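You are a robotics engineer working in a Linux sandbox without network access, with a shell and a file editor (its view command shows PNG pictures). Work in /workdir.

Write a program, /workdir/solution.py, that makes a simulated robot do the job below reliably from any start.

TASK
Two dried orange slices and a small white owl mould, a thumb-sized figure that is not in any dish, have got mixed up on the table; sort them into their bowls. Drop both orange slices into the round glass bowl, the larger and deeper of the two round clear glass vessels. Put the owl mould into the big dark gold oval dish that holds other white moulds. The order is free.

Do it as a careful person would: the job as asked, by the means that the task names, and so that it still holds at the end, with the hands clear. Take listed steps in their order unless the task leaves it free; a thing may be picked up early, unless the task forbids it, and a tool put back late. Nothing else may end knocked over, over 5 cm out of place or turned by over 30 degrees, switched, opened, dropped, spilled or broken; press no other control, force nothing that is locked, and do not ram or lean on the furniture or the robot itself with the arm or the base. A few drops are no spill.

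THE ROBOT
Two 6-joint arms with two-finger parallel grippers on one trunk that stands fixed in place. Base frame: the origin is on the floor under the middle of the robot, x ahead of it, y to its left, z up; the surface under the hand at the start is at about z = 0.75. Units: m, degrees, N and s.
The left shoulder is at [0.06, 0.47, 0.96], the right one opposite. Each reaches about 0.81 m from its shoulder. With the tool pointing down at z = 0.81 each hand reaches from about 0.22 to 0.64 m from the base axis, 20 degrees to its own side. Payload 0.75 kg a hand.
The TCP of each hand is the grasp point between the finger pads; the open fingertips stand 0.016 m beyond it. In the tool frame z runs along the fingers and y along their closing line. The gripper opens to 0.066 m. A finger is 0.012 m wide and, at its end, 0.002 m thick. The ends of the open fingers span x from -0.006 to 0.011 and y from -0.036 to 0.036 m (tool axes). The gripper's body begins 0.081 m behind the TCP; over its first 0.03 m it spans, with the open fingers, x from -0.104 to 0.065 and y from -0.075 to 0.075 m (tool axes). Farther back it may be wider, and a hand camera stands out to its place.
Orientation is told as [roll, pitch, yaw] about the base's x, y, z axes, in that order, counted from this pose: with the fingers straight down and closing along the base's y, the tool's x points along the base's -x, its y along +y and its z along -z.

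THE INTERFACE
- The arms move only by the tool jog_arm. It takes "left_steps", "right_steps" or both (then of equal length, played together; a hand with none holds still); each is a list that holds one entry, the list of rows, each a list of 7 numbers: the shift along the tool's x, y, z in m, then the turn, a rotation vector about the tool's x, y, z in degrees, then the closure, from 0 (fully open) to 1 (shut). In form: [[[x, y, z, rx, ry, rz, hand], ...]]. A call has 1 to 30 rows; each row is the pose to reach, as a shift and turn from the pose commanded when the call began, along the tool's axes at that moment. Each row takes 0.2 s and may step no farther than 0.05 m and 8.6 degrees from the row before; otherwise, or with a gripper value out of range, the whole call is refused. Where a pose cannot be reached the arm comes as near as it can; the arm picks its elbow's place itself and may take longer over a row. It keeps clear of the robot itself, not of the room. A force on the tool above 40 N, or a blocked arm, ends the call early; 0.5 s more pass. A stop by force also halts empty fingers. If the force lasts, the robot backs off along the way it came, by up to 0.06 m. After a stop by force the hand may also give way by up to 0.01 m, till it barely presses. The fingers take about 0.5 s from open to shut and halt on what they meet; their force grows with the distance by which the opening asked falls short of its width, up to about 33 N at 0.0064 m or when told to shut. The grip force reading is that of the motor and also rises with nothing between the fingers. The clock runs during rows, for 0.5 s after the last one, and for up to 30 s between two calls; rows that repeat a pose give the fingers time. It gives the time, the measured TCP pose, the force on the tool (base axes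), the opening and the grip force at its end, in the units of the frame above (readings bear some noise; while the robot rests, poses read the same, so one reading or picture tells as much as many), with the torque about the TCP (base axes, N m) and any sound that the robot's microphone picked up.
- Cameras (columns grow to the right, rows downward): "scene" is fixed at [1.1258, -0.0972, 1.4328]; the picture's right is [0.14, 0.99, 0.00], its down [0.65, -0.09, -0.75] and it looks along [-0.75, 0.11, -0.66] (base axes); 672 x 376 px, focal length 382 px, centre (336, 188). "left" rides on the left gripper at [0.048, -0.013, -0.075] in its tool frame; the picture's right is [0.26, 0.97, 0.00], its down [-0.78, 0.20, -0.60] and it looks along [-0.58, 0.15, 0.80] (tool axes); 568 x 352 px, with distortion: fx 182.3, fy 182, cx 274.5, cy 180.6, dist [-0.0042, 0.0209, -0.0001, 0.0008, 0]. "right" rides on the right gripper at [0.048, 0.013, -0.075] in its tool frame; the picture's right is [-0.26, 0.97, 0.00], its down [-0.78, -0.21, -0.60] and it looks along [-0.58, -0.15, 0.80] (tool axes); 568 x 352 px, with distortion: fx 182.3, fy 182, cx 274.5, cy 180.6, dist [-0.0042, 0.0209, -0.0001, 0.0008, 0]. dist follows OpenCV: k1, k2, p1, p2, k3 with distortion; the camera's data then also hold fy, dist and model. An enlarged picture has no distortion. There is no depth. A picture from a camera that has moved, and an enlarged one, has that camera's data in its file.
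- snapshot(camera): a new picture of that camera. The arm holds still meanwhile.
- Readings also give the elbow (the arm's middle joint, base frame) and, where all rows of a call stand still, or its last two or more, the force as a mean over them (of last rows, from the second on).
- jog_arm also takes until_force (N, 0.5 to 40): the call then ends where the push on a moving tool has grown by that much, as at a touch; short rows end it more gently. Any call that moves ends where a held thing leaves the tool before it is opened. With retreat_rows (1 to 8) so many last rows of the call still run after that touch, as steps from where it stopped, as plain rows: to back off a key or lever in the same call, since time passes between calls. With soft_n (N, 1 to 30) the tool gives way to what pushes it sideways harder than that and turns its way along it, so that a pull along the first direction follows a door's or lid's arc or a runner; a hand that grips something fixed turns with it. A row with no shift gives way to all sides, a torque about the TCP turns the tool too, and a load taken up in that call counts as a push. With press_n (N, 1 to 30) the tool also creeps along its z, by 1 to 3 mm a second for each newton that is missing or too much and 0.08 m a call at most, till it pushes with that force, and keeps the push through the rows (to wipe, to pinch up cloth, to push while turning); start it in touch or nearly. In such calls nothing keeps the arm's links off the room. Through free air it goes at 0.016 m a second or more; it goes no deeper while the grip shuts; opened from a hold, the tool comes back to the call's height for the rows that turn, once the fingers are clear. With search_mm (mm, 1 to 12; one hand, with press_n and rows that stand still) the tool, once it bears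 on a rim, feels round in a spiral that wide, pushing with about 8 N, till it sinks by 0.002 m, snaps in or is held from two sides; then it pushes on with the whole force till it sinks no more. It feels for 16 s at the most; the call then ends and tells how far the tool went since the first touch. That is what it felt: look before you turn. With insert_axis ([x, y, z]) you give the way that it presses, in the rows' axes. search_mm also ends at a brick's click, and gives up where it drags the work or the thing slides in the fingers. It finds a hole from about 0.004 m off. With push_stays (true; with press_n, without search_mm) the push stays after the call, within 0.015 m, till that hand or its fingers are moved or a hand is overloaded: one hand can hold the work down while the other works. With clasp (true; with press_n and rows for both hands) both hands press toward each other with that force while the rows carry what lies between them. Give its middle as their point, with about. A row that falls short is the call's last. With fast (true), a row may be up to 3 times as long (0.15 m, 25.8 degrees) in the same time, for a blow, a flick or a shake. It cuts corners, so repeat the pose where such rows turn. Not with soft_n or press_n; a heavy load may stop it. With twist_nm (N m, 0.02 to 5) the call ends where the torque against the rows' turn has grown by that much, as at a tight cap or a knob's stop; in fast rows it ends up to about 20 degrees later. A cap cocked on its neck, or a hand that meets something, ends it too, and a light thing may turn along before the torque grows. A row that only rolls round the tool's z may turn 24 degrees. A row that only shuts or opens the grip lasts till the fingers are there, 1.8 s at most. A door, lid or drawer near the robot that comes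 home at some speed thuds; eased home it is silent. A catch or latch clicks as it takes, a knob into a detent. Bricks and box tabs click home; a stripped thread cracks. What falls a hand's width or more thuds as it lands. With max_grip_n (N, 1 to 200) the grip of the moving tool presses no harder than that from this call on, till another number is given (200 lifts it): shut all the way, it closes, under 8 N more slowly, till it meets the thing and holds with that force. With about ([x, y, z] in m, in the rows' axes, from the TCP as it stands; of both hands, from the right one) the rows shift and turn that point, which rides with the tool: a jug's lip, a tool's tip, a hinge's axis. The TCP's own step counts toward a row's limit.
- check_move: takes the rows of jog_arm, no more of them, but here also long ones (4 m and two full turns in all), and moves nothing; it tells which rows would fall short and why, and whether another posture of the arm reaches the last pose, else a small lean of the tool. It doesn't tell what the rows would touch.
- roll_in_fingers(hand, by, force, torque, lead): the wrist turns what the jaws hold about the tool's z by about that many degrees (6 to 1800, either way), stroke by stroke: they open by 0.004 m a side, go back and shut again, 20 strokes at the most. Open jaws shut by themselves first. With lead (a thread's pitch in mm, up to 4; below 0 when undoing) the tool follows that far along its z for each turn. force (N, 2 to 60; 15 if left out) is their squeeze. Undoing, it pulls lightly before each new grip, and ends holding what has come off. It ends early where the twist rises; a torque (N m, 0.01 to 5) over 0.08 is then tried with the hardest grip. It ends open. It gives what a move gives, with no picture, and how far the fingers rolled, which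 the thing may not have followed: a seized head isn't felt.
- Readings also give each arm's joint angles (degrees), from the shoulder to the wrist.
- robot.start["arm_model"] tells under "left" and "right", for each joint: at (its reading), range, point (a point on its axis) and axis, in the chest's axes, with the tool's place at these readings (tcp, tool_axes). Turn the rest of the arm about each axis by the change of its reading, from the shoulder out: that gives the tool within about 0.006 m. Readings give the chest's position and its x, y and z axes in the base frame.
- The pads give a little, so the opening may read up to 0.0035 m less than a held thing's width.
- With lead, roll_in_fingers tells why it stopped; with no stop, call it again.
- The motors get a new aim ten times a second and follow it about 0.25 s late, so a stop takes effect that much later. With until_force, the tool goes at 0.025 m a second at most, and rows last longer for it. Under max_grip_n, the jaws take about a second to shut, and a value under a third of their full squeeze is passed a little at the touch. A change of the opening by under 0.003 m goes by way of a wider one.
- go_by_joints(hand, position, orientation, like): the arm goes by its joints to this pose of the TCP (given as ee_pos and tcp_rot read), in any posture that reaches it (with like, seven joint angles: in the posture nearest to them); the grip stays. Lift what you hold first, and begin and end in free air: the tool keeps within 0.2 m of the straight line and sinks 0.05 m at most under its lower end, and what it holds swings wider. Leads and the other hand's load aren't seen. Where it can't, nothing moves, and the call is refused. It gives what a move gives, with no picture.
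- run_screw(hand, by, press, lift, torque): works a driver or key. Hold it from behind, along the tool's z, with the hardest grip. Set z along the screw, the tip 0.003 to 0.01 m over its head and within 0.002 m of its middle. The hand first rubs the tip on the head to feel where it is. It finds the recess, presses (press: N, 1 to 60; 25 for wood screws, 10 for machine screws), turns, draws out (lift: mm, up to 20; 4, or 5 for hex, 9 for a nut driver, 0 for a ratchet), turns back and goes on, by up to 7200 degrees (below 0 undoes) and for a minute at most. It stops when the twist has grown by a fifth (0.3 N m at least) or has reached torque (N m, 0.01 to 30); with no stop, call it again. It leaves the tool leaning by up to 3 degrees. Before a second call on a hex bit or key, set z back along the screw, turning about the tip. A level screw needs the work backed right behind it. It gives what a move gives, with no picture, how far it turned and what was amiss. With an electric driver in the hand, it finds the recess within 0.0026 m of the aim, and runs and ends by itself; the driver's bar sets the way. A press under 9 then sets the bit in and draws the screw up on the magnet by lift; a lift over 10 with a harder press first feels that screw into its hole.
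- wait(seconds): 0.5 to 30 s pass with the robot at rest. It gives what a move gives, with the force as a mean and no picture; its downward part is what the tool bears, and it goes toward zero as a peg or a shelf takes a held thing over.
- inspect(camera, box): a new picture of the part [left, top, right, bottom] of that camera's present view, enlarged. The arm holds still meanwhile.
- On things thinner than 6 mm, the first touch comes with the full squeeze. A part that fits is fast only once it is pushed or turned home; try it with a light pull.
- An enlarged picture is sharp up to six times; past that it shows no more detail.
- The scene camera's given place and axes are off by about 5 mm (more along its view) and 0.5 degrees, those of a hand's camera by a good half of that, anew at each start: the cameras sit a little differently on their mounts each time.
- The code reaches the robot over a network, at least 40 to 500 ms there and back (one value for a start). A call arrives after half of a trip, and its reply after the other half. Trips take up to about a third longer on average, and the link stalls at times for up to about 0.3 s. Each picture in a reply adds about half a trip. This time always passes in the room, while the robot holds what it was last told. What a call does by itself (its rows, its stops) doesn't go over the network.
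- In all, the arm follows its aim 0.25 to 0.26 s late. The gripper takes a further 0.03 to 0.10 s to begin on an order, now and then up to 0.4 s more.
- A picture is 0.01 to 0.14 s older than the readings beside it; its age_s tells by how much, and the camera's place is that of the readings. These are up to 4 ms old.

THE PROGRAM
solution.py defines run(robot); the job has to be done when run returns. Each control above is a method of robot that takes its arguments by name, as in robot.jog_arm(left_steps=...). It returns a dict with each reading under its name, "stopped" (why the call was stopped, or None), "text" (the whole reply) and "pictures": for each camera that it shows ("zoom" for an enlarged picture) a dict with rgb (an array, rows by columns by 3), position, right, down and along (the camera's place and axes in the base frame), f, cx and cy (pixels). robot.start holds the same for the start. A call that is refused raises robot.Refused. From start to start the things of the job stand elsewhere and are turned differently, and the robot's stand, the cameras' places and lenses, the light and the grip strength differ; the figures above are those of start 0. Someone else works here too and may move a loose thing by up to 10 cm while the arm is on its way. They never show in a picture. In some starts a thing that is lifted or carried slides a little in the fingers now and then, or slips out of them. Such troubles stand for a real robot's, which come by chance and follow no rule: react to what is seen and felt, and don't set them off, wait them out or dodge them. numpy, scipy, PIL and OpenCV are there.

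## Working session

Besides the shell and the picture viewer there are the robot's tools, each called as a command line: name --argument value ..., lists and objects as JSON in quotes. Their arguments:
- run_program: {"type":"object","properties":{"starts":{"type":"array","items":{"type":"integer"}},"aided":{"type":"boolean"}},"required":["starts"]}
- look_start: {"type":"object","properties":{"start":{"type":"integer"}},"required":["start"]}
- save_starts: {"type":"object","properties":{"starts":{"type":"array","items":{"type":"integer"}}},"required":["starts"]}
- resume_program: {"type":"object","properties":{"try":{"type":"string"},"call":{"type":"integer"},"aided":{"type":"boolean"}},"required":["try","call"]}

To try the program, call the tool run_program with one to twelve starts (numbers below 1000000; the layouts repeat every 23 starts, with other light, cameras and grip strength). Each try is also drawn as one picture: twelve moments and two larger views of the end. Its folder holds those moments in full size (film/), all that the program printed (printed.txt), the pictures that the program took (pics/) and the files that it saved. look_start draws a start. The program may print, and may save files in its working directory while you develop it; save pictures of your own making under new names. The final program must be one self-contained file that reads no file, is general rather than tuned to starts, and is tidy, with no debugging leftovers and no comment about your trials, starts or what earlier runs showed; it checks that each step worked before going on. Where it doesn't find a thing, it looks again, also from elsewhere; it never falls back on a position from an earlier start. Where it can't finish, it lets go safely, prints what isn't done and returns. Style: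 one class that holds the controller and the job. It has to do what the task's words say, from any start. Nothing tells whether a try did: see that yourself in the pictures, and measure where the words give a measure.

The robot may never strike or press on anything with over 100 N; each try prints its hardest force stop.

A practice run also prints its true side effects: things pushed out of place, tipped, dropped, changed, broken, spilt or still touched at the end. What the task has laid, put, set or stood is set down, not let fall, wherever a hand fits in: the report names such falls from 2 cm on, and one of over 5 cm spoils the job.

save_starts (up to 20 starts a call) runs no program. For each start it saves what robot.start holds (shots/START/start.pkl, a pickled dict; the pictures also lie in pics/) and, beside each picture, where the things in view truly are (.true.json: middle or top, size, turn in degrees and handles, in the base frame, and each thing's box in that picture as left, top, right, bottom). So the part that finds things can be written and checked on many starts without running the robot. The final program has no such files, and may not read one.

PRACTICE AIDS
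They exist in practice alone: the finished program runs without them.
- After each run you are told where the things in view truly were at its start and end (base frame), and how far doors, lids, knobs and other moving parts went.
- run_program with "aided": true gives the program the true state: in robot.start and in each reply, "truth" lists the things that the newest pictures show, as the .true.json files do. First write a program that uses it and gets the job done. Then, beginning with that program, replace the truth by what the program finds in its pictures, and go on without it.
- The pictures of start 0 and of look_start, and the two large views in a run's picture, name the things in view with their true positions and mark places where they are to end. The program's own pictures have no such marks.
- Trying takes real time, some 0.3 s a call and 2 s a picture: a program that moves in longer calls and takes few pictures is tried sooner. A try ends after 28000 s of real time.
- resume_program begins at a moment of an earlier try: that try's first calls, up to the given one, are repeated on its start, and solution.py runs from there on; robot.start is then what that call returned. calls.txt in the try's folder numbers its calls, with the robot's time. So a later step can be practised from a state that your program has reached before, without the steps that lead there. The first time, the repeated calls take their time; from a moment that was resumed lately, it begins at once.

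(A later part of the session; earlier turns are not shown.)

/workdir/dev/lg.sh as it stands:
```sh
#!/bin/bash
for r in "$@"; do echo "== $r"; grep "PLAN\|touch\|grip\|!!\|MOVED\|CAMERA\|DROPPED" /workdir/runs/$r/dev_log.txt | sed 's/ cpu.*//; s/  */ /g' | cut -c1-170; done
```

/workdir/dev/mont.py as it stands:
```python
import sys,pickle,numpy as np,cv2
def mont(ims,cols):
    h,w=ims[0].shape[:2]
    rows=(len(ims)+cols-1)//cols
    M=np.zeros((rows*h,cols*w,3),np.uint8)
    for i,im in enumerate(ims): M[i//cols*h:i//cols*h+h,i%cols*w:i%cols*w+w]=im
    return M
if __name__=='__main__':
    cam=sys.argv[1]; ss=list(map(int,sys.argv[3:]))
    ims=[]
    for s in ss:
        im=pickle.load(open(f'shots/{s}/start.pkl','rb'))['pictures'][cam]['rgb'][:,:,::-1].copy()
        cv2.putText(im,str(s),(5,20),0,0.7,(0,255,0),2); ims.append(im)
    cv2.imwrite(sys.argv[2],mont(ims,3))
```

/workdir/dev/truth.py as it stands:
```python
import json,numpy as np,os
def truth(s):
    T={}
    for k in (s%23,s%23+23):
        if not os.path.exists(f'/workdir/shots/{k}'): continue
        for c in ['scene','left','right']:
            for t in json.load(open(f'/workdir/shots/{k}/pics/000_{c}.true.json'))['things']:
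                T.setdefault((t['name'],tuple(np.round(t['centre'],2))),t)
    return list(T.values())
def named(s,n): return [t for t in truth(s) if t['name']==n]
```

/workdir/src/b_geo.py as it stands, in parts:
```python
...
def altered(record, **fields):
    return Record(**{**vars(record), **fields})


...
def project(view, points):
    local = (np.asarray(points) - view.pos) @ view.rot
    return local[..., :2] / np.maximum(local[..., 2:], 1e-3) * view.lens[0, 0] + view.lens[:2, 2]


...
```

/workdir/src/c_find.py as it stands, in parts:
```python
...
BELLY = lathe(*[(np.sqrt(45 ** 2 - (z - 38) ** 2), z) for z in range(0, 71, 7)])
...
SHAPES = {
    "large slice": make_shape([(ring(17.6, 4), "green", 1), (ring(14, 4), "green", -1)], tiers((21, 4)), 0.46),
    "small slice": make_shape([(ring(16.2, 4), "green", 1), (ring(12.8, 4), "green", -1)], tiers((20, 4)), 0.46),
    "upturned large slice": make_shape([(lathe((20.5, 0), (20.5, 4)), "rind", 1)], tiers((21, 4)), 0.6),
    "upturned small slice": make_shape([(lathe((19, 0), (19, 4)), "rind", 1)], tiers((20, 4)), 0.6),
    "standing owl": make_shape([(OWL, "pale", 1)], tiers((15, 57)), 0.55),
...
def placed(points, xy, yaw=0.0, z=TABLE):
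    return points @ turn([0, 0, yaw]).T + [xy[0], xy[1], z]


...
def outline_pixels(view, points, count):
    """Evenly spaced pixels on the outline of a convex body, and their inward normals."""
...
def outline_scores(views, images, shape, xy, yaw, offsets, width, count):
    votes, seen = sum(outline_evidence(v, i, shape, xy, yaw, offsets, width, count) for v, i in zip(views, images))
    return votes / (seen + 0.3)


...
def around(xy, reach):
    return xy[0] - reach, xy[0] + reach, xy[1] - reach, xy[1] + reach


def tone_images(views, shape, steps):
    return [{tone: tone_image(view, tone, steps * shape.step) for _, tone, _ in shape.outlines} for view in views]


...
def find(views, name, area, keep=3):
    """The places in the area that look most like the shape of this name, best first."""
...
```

```bash
cd /workdir && cat dev/vw.py dev/ev.py dev/load.py; grep "STOCK\|PLAN\|!!\|bowl" runs/017_start10/dev_log.txt | cut -c1-100,230-400 | tail -42
```

```text
import sys,pickle,cv2,numpy as np
sys.path.insert(0,'/workdir/dev')
from mont import mont
V=pickle.load(open(f'/workdir/runs/{sys.argv[1]}/views.pkl','rb'))
ims=[]
for i in map(int,sys.argv[2:]):
    v=V[i]['view']; im=v.rgb[:,:,::-1].copy()
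    if V[i]['hand']!='scene':
        c,_=cv2.findContours((v.mask==0).astype(np.uint8),cv2.RETR_LIST,cv2.CHAIN_APPROX_SIMPLE); cv2.drawContours(im,c,-1,(0,255,0),1)
    im=cv2.resize(im,(640,397)); cv2.putText(im,str(i),(5,20),0,0.7,(0,255,0),2); ims.append(im)
cv2.imwrite('/workdir/dev/a.png',mont(ims,min(len(ims),2 if len(ims)<=4 else 3)))
exec(open('/workdir/dev/load.py').read())
cv2.setNumThreads(1)
N={**{k:'dried orange slice' for k in SHAPES if 'slice' in k},'standing owl':'owl mould','lying owl':'owl mould','bowl':'round glass bowl','dish':'oval dish','tealight glass':'tealight glass','square glass':'square glass','cup':'paper cup','bottle':'fragrance bottle','candle':'taper candle'}
mode=sys.argv[1]
for k in sys.argv[2].split(','):
    for s in (map(int,sys.argv[3:]) if len(sys.argv)>3 else range(12)):
        V=prep(s); V=V if mode=='all' else V[:1] if mode=='scene' else V[1:]
        T=np.array([t['centre'][:2] for t in named(s,N[k])]+[[9,9]]); t0=time.time()
        F=find(V,k,(0.17, 0.80, -0.45, 0.45),4)
        out=[]
        for f in F:
            d=f.xy-T; e=d[np.linalg.norm(d,axis=1).argmin()]*1000
            out.append(f'{f.score:.2f}'+(f' OK({e[0]:+.0f},{e[1]:+.0f})' if np.hypot(*e)<15 else f' x({f.xy[0]:.2f},{f.xy[1]:.2f})'))
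        print(k,s,f'{time.time()-t0:.1f}s',' | '.join(out),flush=True)
import sys,pickle,time,os,glob; sys.path.insert(0,'/workdir/dev')
for f in sorted(glob.glob('/workdir/src/[a-d]_*.py')): exec(compile(open(f).read(),f,'exec'))
from truth import *
from mont import mont
np.set_printoptions(precision=3,suppress=True,linewidth=200)
def prep(s,force=False):
    fn=f'/workdir/dev/cache_{s}.pkl'
    if os.path.exists(fn) and not force: return pickle.load(open(fn,'rb'))
    L=pickle.load(open(f'/workdir/runs/007_start{s}/log.pkl','rb'))
    scene=join_tiles([make_view(e['pic']) for e in L if e['tag']=='tile'])
    chart=make_chart(scene); S=[]
    for e in L:
        if e['tag']!='view': continue
        h=e['cam'];st=e['state']; v=make_view(e['pic'])
        p=np.array(st[h+'_ee_pos']);R=Rotation.from_euler('xyz',st[h+'_tcp_rot'],degrees=True).as_matrix()@DOWN
        for f in finger_corners(0.066): hide(v,p+f@R.T,0.04)
        r=register(v,p,chart,0.015)
        if r is None: print(s,'fail'); continue
        S.append((h,v,p,r))
    sc2=adjust_scene(scene,S); chart=make_chart(sc2)
    V=[]
    for h,v,p,r in S:
        r2=register(v,p,chart,0.015); V.append(r2)
        print(s,h,len(r.rays),len(r2.rays),(r.change[:3]*1000).round(1),np.degrees(r.change[3:]).round(1),'->',(r2.change[:3]*1000).round(1),np.degrees(r2.change[3:]).round(1))
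    print(s,'scene',(sc2.pos-scene.pos)*1000,np.degrees(turn_vector(sc2.rot@scene.rot.T)))
    pickle.dump([sc2]+V,open(fn,'wb'))
    return [sc2]+V
def grid_around(xy,reach,step): return make_grid(around(xy,reach),step)
[ 26   48.3] PLAN standing_owl(336,132 y0 s1.60) left  pos[336.7 130.6 778.8] lean24 gap22 cost0.9 h
[ 67  144.2] STOCK {'owl': 0, 'slice': 2} large_slice(331,29 y0 s1.64) small_slice(335,-147 y0 s1.58 y0 s2.33) dish(665,135 y78 s1.62)
[ 67  144.2]   !! plan RuntimeError('the bowl is not found') [0.0427, 0.0657]
[ 89  195.7] STOCK {'owl': 0, 'slice': 2} large_slice(331,29 y0 s1.99) small_slice(335,-147 y0 s1.89 y0 s2.33) dish(665,135 y78 s1.62)
[ 89  195.7]   !! plan RuntimeError('the bowl is not found') [0.0427, 0.0657]
[111  262.5] STOCK {'owl': 0, 'slice': 2} large_slice(331,28 y0 s1.99) small_slice(335,-147 y0 s1.88 y0 s2.33) dish(665,135 y78 s1.62)
[111  262.5]   !! plan RuntimeError('the bowl is not found') [0.0427, 0.0657]
[133  326.1] STOCK {'owl': 0, 'slice': 2} large_slice(331,28 y0 s1.99) small_slice(335,-147 y0 s1.88 y0 s2.33) dish(665,135 y78 s1.62)
[133  326.1]   !! plan RuntimeError('the bowl is not found') [0.0427, 0.0657]
[155  383.8] STOCK {'owl': 0, 'slice': 2} large_slice(331,29 y0 s1.99) small_slice(335,-147 y0 s1.88 y0 s2.33) dish(665,135 y78 s1.62) bowl(443,63 y0 s1.08)
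[155  383.8] PLAN small_slice(335,-147 y0 s1.88) right  pos[ 337.8 -145.1  767. ] lean0 gap22 cost0.
[174  441.2]   unseen bowl(443,63 y0 s1.08) bowl(442,69 y0 s0.56)
[178  441.2]   unseen bowl(443,63 y0 s1.08) bowl(430,70 y0 s0.48)
[178  441.2]   unseen bowl(443,63 y0 s1.08) bowl(499,90 y0 s0.60) bowl(477,169 y0 s0.55) bowl(554,10
[178  441.2]   !! has_moved RuntimeError('the bowl is not seen where it was') [0.0427, 0.0316]
[178  441.2]   !! drop_into_bowl RuntimeError('the bowl is not seen where it was') [0.0427, 0.0316]
[221  528.3]   unseen bowl(443,63 y0 s1.08) bowl(460,74 y0 s0.49) bowl(428,68 y0 s0.40)
[221  528.3] STOCK {'owl': 0, 'slice': 2} large_slice(328,38 y0 s1.99) small_slice(334,-139 y0 s1.90 y0 s2.33) dish(665,135 y78 s1.62) bowl(440,70 y0 s1.09)
[221  528.3] PLAN small_slice(334,-139 y0 s1.90) right  pos[ 336.  -136.7  767. ] lean0 gap22 cost0.
[242  587.8]   unseen bowl(440,70 y0 s1.09) bowl(453,76 y0 s0.79)
[246  587.8]   unseen bowl(440,70 y0 s1.09) bowl(444,75 y0 s0.54)
[246  587.8]   unseen bowl(440,70 y0 s1.09) bowl(490,96 y0 s0.70) bowl(508,170 y0 s0.64) bowl(460,17
[246  587.8]   !! has_moved RuntimeError('the bowl is not seen where it was') [0.0427, 0.032]
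[246  587.8]   !! drop_into_bowl RuntimeError('the bowl is not seen where it was') [0.0427, 0.032]
[289  674.8]   unseen bowl(440,70 y0 s1.09) bowl(426,74 y0 s0.47) bowl(453,77 y0 s0.43)
[289  674.8] STOCK {'owl': 0, 'slice': 2} large_slice(326,44 y0 s1.99) small_slice(332,-138 y0 s1.9036 y0 s2.33) dish(665,135 y78 s1.62) bowl(468,42 y0 s1.02)
[289  674.8] PLAN large_slice(326,44 y0 s1.99) left  pos[326.6  40.2 767. ] lean0 gap22 cost0.3 head
[309  732.8]   unseen bowl(468,42 y0 s1.02) bowl(452,20 y0 s0.52) bowl(467,45 y0 s0.46)
[313  732.8]   unseen bowl(468,42 y0 s1.02) bowl(480,48 y0 s0.58) bowl(449,23 y0 s0.45)
[313  732.8]   unseen bowl(468,42 y0 s1.02) bowl(490,100 y0 s0.78) bowl(512,148 y0 s0.56)
[313  732.8]   !! has_moved RuntimeError('the bowl is not seen where it was') [0.035, 0.0458]
[313  732.8]   !! drop_into_bowl RuntimeError('the bowl is not seen where it was') [0.035, 0.0458]
[357  823.2]   unseen bowl(468,42 y0 s1.02) bowl(478,49 y0 s0.52) bowl(449,23 y0 s0.30)
[357  823.2] STOCK {'owl': 0, 'slice': 2} large_slice(326,44 y0 s1.99) small_slice(328,-137 y0 s1.8936 y0 s2.33) dish(665,135 y78 s1.62) bowl(386,-328 y0 s1.06)
[357  823.2] PLAN large_slice(326,44 y0 s1.99) right  pos[327.2  45.3 767.8] lean6 gap22 cost0.6 hea
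[377  887.4]   spot bowl(387,-328 y0 s1.06)  bowl(387,-328 y0 s1.58)
[379  890.9]   spot bowl(387,-329 y0 s1.06)  bowl(387,-329 y0 s1.91)
[394  912.5] STOCK {'owl': 0, 'slice': 1} small_slice(327,-135 y0 s1.58) | candle(659,-104 y0 s1.56) s1.62) bowl(388,-327 y0 s1.06)
[394  912.5] PLAN small_slice(327,-135 y0 s1.58) right  pos[ 329.1 -132.4  767. ] lean0 gap22 cost0.
[415  959.4]   spot bowl(388,-328 y0 s1.06)  bowl(388,-328 y0 s1.49) bowl(379,-300 y0 s0.21)
[417  962.7]   spot bowl(389,-328 y0 s1.06)  bowl(389,-328 y0 s1.72)
[430  978.3] STOCK {'owl': 0, 'slice': 0} | candle(659,-104 y0 s1.56) cup(478,103 y0 s1.51) bottle(5
```

View /workdir/runs/017_start10/film.png

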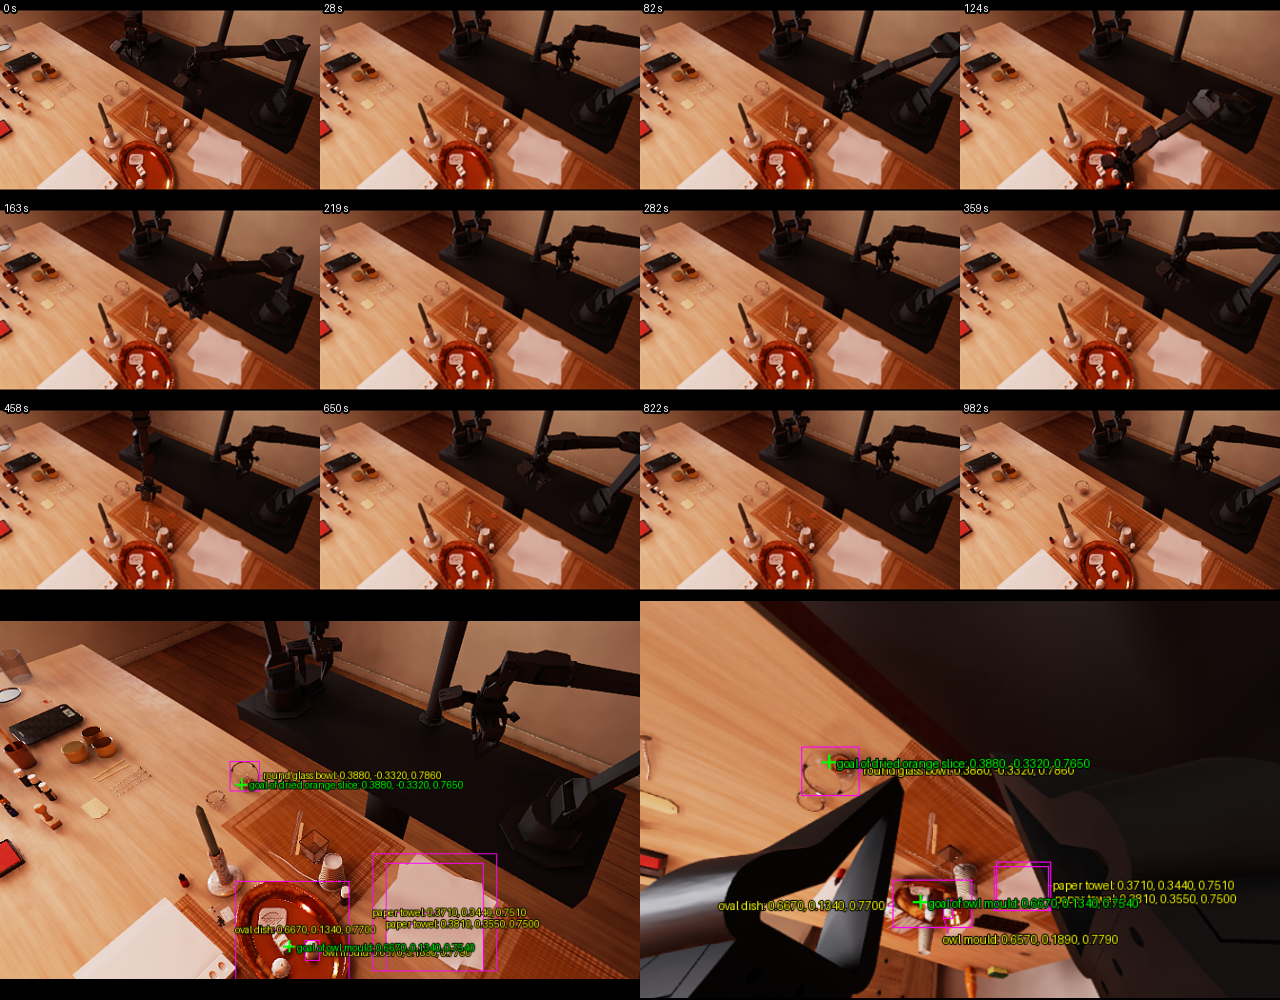

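```bash
cd /workdir && cat > dev/bw.py <<'E'
exec(open('/workdir/dev/load.py').read())
run=sys.argv[1]; xy=np.array(eval(sys.argv[2])); V=pickle.load(open(f'/workdir/runs/{run}/views.pkl','rb'))
ims=[]
for i in map(int,sys.argv[3:]):
    v=V[i]['view']
    F=find([v],'bowl',around(xy,0.012),1)
    P=project(v,placed(BELLY,xy)); c=P.mean(0); r=np.ptp(P,axis=0).max()*0.8
    M=np.array([[160/r,0,160-c[0]*160/r],[0,160/r,160-c[1]*160/r]])
    im=cv2.warpAffine(v.rgb[:,:,::-1],M,(320,320),flags=cv2.INTER_CUBIC); im2=im.copy()
    if F:
        f=F[0]; sh=SHAPES['bowl']; parts=[]
        for o in sh.outlines:
            s1=altered(sh,outlines=[o]); parts.append(outline_scores([v],tone_images([v],s1,0.6),s1,f.xy,0,np.zeros((1,3)),0.55*sh.step,80)[0])
            px,_=outline_pixels(v,placed(o[0],f.xy),40)
            for p in px@M[:,:2].T+M[:,2]: cv2.circle(im2,tuple(p.astype(int)),1,(0,255,0),-1)
        print(i,V[i]['hand'],f.xy,round(f.score,2),np.round(parts,2))
    ims+= [im,im2]
cv2.imwrite('/workdir/dev/a.png',mont(ims,4))
E
python3 dev/bw.py 017_start10 "(0.388,-0.329)" 0 4 5 6
```

```text
0 scene [ 0.372 -0.331] 1.16 [0.49 0.23 0.01]
4 right [ 0.387 -0.329] 1.31 [0.38 0.37 0.08]
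5 right [ 0.384 -0.334] 0.0 [0. 0. 0.]
6 right [ 0.385 -0.328] 1.02 [ 0.5   0.34 -0.17]
```

View /workdir/dev/a.png

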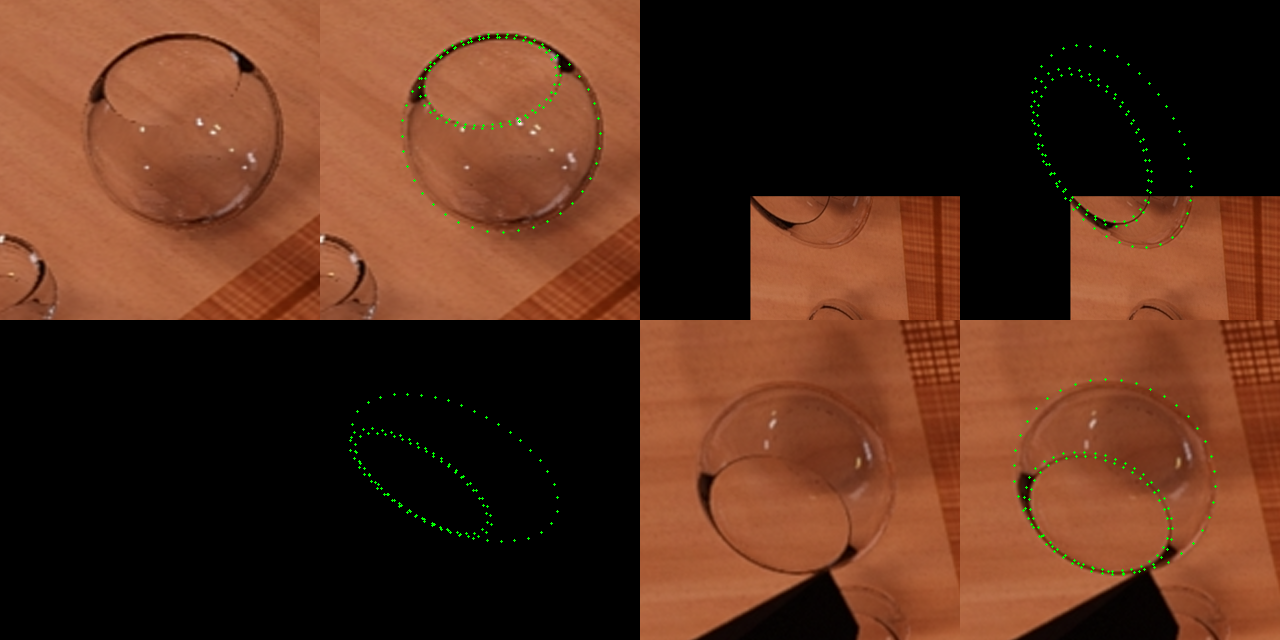

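```bash
cd /workdir && dev/lg.sh 017_start5 017_start6 017_start9 017_start11 017_start12 | cut -c1-150
```

```text
== 017_start5
[ 13 12.3] CAMERA left [ 1. 1.9 -3.3]
[ 22 29.0] CAMERA right [-0.7 -2.8 -0.7]
[ 29 41.6] PLAN standing_owl(258,164 y0 s1.53) left pos[256.2 163. 778.2] lean6 gap22 cost0.6 head-132 -> pos[592.2 233.5 778.2] lean6 gap16 cost1.0 h
[ 39 90.3] grip 0.015 w29.2 f12.8
[ 61 120.7] touch [592.2 233.5 778.6] miss[ 1. -0.7 0.3] rot[-0.2 -0.5 -0.2] F[ 9.1 -3.9 10. ] w29.0
[ 62 122.6] grip 0.043000000000000003 w43.1 f0.0
[ 74 131.8] PLAN large_slice(321,86 y0 s1.66) right pos[320.9 86.1 768.8] lean18 gap22 cost1.7 head20 -> pos[ 295.8 -162.4 843. ] lean0 gap22 cost0.3 
[ 93 167.9] touch [320.9 85.6 768.8] miss[-0.2 0.6 -0.5] rot[ 0.1 -0. 0. ] F[ -7.6 -16.2 7.4] w50.0
[ 94 170.8] grip 0.028 w35.3 f3.8
[ 97 178.0] spot bowl(289,-148 y0 s2.15) MOVED bowl(289,-148 y0 s1.18) bowl(304,-185 y0 s0.14)
[104 188.2] grip 0.0491 w49.3 f0.1
[106 190.7] DROPPED large_slice(286,-154 y0 s1.51)
[119 201.4] PLAN small_slice(278,-68 y0 s1.56) right pos[277.9 -63.7 767. ] lean-10 gap22 cost0.6 head91 -> pos[ 295.4 -159. 843. ] lean0 gap22 cost0.
[135 230.4] touch [277.9 -63.7 767. ] miss[ 1. 0.8 -0.6] rot[ 0.2 -0.1 -0.2] F[4.1 8.7 8.2] w49.2
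[136 233.1] grip 0.028 w34.4 f2.8
[138 237.6] !! glide RuntimeError('the right arm was stopped: stopped in row 7 (right hand): the held thing left the tool; the commanded pose is now t
[138 237.6] !! travel RuntimeError('the right arm was stopped: stopped in row 7 (right hand): the held thing left the tool; the commanded pose is now 
[138 237.6] !! drop_into_bowl RuntimeError('the right arm was stopped: stopped in row 7 (right hand): the held thing left the tool; the commanded pose
[139 239.4] grip 0.0412 w40.7 f0.1
[167 283.0] PLAN upturned_small_slice(253,-74 y0 s1.35) right pos[253.2 -70.7 767. ] lean0 gap9 cost2.2 head79 -> pos[ 291.6 -160.1 843. ] lean0 gap22
[183 315.7] touch [252.7 -71.2 767. ] miss[ 0.9 0.3 -0.3] rot[0.2 0.2 0.1] F[ -6.4 -10.2 10.9] w49.7
[184 318.4] grip 0.028 w32.4 f3.4
[187 324.5] spot bowl(284,-156 y0 s2.15) MOVED bowl(284,-156 y0 s1.37) bowl(307,-166 y0 s0.41)
[189 326.9] spot bowl(287,-163 y0 s2.15) MOVED bowl(287,-163 y0 s1.57)
[196 337.3] grip 0.0439 w44.2 f0.0
[198 339.8] DROPPED upturned_small_slice(291,-155 y0 s1.10)
== 017_start6
[ 13 15.3] CAMERA left [-3.2 -0.3 4.7]
[ 22 33.5] CAMERA right [ 2.1 -2.6 -3.1]
[ 29 47.5] PLAN standing_owl(402,206 y0 s1.52) left pos[403.5 204.3 778.6] lean18 gap22 cost0.6 head-38 -> pos[640.3 223.3 778.6] lean18 gap12 cost2.1
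[ 33 84.9] !! has_moved RuntimeError('the owl is not seen where it was') [0.052, 0.0662]
[ 61 135.9] PLAN standing_owl(419,143 y0 s1.43) left pos[420.2 142.1 778.6] lean18 gap16 cost1.1 head-27 -> pos[640.3 223.3 778.6] lean18 gap12 cost2.
[ 70 182.4] grip 0.015 w28.6 f12.7
[ 92 215.9] touch [640.3 223.3 776.6] miss[ 0.4 -1.2 0.4] rot[ 0.1 -0.1 -0. ] F[-12.1 4.7 6.4] w28.6
[ 93 218.4] grip 0.0426 w42.5 f0.0
[105 228.6] PLAN large_slice(323,72 y0 s1.65) right pos[323.7 73.3 768.4] lean12 gap22 cost0.9 head64 -> pos[ 406.6 -172.6 843. ] lean0 gap22 cost0.3 
[126 273.1] touch [323.7 73.3 768.4] miss[0. 0.6 0.2] rot[-0.2 0. 0.1] F[ 4.1 8.9 -2.4] w50.0
[127 275.8] grip 0.028 w34.1 f2.8
[130 283.3] spot bowl(409,-181 y0 s1.95) MOVED bowl(409,-181 y0 s1.52)
[137 294.6] grip 0.0481 w48.1 f0.0
[139 297.2] DROPPED large_slice(406,-184 y0 s1.57)
[152 309.0] PLAN small_slice(307,-71 y0 s1.58) right pos[308.8 -68.2 767. ] lean0 gap22 cost0.3 head58 -> pos[ 406.6 -172.6 843. ] lean0 gap22 cost0.3
[168 342.3] touch [308.8 -68.2 767. ] miss[-0.8 1.3 -1.2] rot[ 0.1 -0.1 -0. ] F[ 0.2 -0.9 9.4] w49.8
[169 345.8] grip 0.028 w33.6 f3.4
[177 361.4] grip 0.0462 w46.0 f0.1
[179 364.1] DROPPED large_slice(403,-175 y0 s1.46)
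== 017_start9
[ 10 11.3] CAMERA left [ 3.8 2.9 -5.8]
[ 19 26.8] CAMERA right [-0.2 1.4 2.6]
[ 26 38.2] PLAN standing_owl(406,136 y0 s1.55) left pos[406.2 134.9 779. ] lean30 gap22 cost1.3 head-66 -> pos[670. 179.6 779. ] lean30 gap16 cost2.3 
[ 38 85.8] grip 0.015 w28.7 f13.9
[ 59 112.5] touch [670. 179.6 777.9] miss[ 2.6 -0.8 1.3] rot[-0.1 -0.8 -0.1] F[-21.7 10. 6. ] w28.6
[ 60 114.3] grip 0.0426 w42.4 f0.0
[ 69 123.7] PLAN large_slice(404,73 y0 s1.64) right pos[402.2 72.1 769. ] lean30 gap12 cost4.2 head12 -> pos[ 527. -229.5 843. ] lean0 gap22 cost0.3 h
[ 89 155.9] touch [402.2 72.1 769. ] miss[0.1 1.3 0.1] rot[ 0. -0.2 0.2] F[ -4.2 -11.3 6.2] w49.9
[ 90 158.6] grip 0.028 w35.5 f3.5
[ 93 166.8] spot bowl(528,-246 y0 s1.63) MOVED bowl(528,-246 y0 s2.07) bowl(521,-211 y0 s0.36)
[100 176.6] grip 0.0485 w48.4 f0.1
[102 179.3] DROPPED large_slice(531,-245 y0 s1.61)
[110 185.1] PLAN small_slice(342,-210 y0 s1.56) right pos[ 345. -207.2 767. ] lean0 gap22 cost0.3 head42 -> pos[ 527.7 -232.1 843. ] lean0 gap22 cost0
[125 209.7] touch [ 345. -207.2 767. ] miss[-0.8 -0.3 -0.9] rot[-0.2 0.1 0. ] F[-6.2 -6.9 9.5] w50.5
[126 213.0] grip 0.028 w33.3 f4.1
[135 228.6] grip 0.046 w46.2 f0.0
[137 231.0] DROPPED large_slice(524,-235 y0 s1.59)
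== 017_start11
[ 13 11.2] CAMERA left [ 0.3 -0.3 -0.4]
[ 22 26.6] CAMERA right [-1.3 0.5 -0.7]
[ 29 38.5] PLAN standing_owl(411,162 y0 s1.54) left pos[411.9 160.2 778.6] lean18 gap22 cost0.6 head-41 -> pos[592.3 157.3 778.6] lean18 gap16 cost1.2
[ 39 84.5] grip 0.015 w28.9 f12.6
[ 60 110.5] touch [592.3 157.3 777.3] miss[0.7 0.4 0.8] rot[ 0. -0.2 -0.2] F[-5.2 3.5 8.2] w28.9
[ 61 112.9] grip 0.0429 w43.0 f0.0
[ 73 122.4] PLAN large_slice(266,18 y0 s1.66) right pos[269.3 18.5 767. ] lean0 gap22 cost0.7 head-1 -> pos[ 329.1 -203.9 843. ] lean0 gap22 cost0.3 h
[ 90 154.7] touch [270.3 18.5 767. ] miss[ 0.9 1.3 -0.8] rot[ 0.3 -0.1 0.2] F[ 7.5 17.4 8.4] w49.4
[ 91 159.1] grip 0.028 w38.4 f3.7
[ 99 175.6] grip 0.0494 w49.3 f0.1
[101 178.0] DROPPED large_slice(328,-205 y0 s1.58)
[114 188.5] PLAN small_slice(270,-96 y0 s1.62) right pos[270.5 -92.7 767. ] lean0 gap16 cost0.8 head90 -> pos[ 329.5 -203.2 843. ] lean0 gap22 cost0.3
[128 211.2] touch [270.5 -93.2 767. ] miss[ 0.9 2.6 -0.6] rot[ 0.6 -0.3 0.1] F[2.7 7.1 9.1] w49.1
[129 214.5] grip 0.028 w32.6 f4.0
[137 229.4] grip 0.0462 w46.3 f0.1
[139 231.8] DROPPED small_slice(328,-209 y0 s1.23)
== 017_start12
[ 10 11.3] CAMERA left [-1.2 0.7 3.1]
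[ 19 27.2] CAMERA right [ 4.1 0.5 -2.1]
[ 26 39.1] PLAN standing_owl(375,34 y0 s1.51) left pos[376.2 32.8 778.8] lean24 gap22 cost1.0 head-24 -> pos[655. 193. 778.8] lean24 gap12 cost2.5 hea
[ 35 83.8] grip 0.015 w29.0 f13.0
[ 58 113.7] touch [655. 193. 777.6] miss[ 1.4 -0.6 1.3] rot[-0.2 -0.4 0.1] F[-23.3 9.9 4.9] w28.6
[ 59 115.5] grip 0.0426 w42.7 f0.0
[ 68 125.1] PLAN large_slice(312,-60 y0 s1.64) right pos[313.8 -57.2 767. ] lean0 gap22 cost0.3 head58 -> pos[ 413.8 -310.6 843. ] lean0 gap22 cost0.3
[ 84 151.5] touch [313.8 -57.2 767. ] miss[-0.1 0.1 -0.5] rot[ 0.2 -0.2 -0.2] F[ -8.8 -12.9 6.6] w50.0
[ 85 153.9] grip 0.028 w37.1 f2.2
[ 87 159.3] !! glide RuntimeError('the right arm was stopped: stopped in row 12 (right hand): the held thing left the tool; the commanded pose is now 
[ 87 159.3] !! travel RuntimeError('the right arm was stopped: stopped in row 12 (right hand): the held thing left the tool; the commanded pose is now
[ 87 159.3] !! drop_into_bowl RuntimeError('the right arm was stopped: stopped in row 12 (right hand): the held thing left the tool; the commanded pos
[ 88 161.1] grip 0.0417 w41.9 f0.1
[113 202.8] PLAN small_slice(310,18 y0 s1.75) right pos[311.5 20.5 767. ] lean0 gap22 cost0.3 head63 -> pos[ 413.8 -310.6 843. ] lean0 gap22 cost0.3 h
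[135 249.2] touch [311.5 20.5 767. ] miss[ 1. 1.9 -1. ] rot[ 0.4 -0.3 0.1] F[ 8.2 16.4 8.2] w49.9
[136 251.6] grip 0.028 w34.8 f3.8
[144 267.9] grip 0.0458 w45.8 f0.0
[146 270.3] DROPPED small_slice(409,-316 y0 s1.43)
[156 281.1] PLAN upturned_small_slice(492,-173 y0 s1.24) right pos[ 494.3 -171.1 767. ] lean0 gap22 cost0.3 head34 -> pos[ 413.8 -310.6 843. ] lean0 g
[173 308.2] touch [ 493.3 -171.6 767. ] miss[-0.2 0.3 -0.8] rot[-0.1 -0.2 -0.4] F[ 1.8 2.5 10.4] w49.7
[174 310.9] grip 0.028 w35.5 f3.2
[182 324.7] grip 0.0484 w48.5 f0.1
[184 327.1] DROPPED upturned_small_slice(403,-315 y0 s1.15)
```

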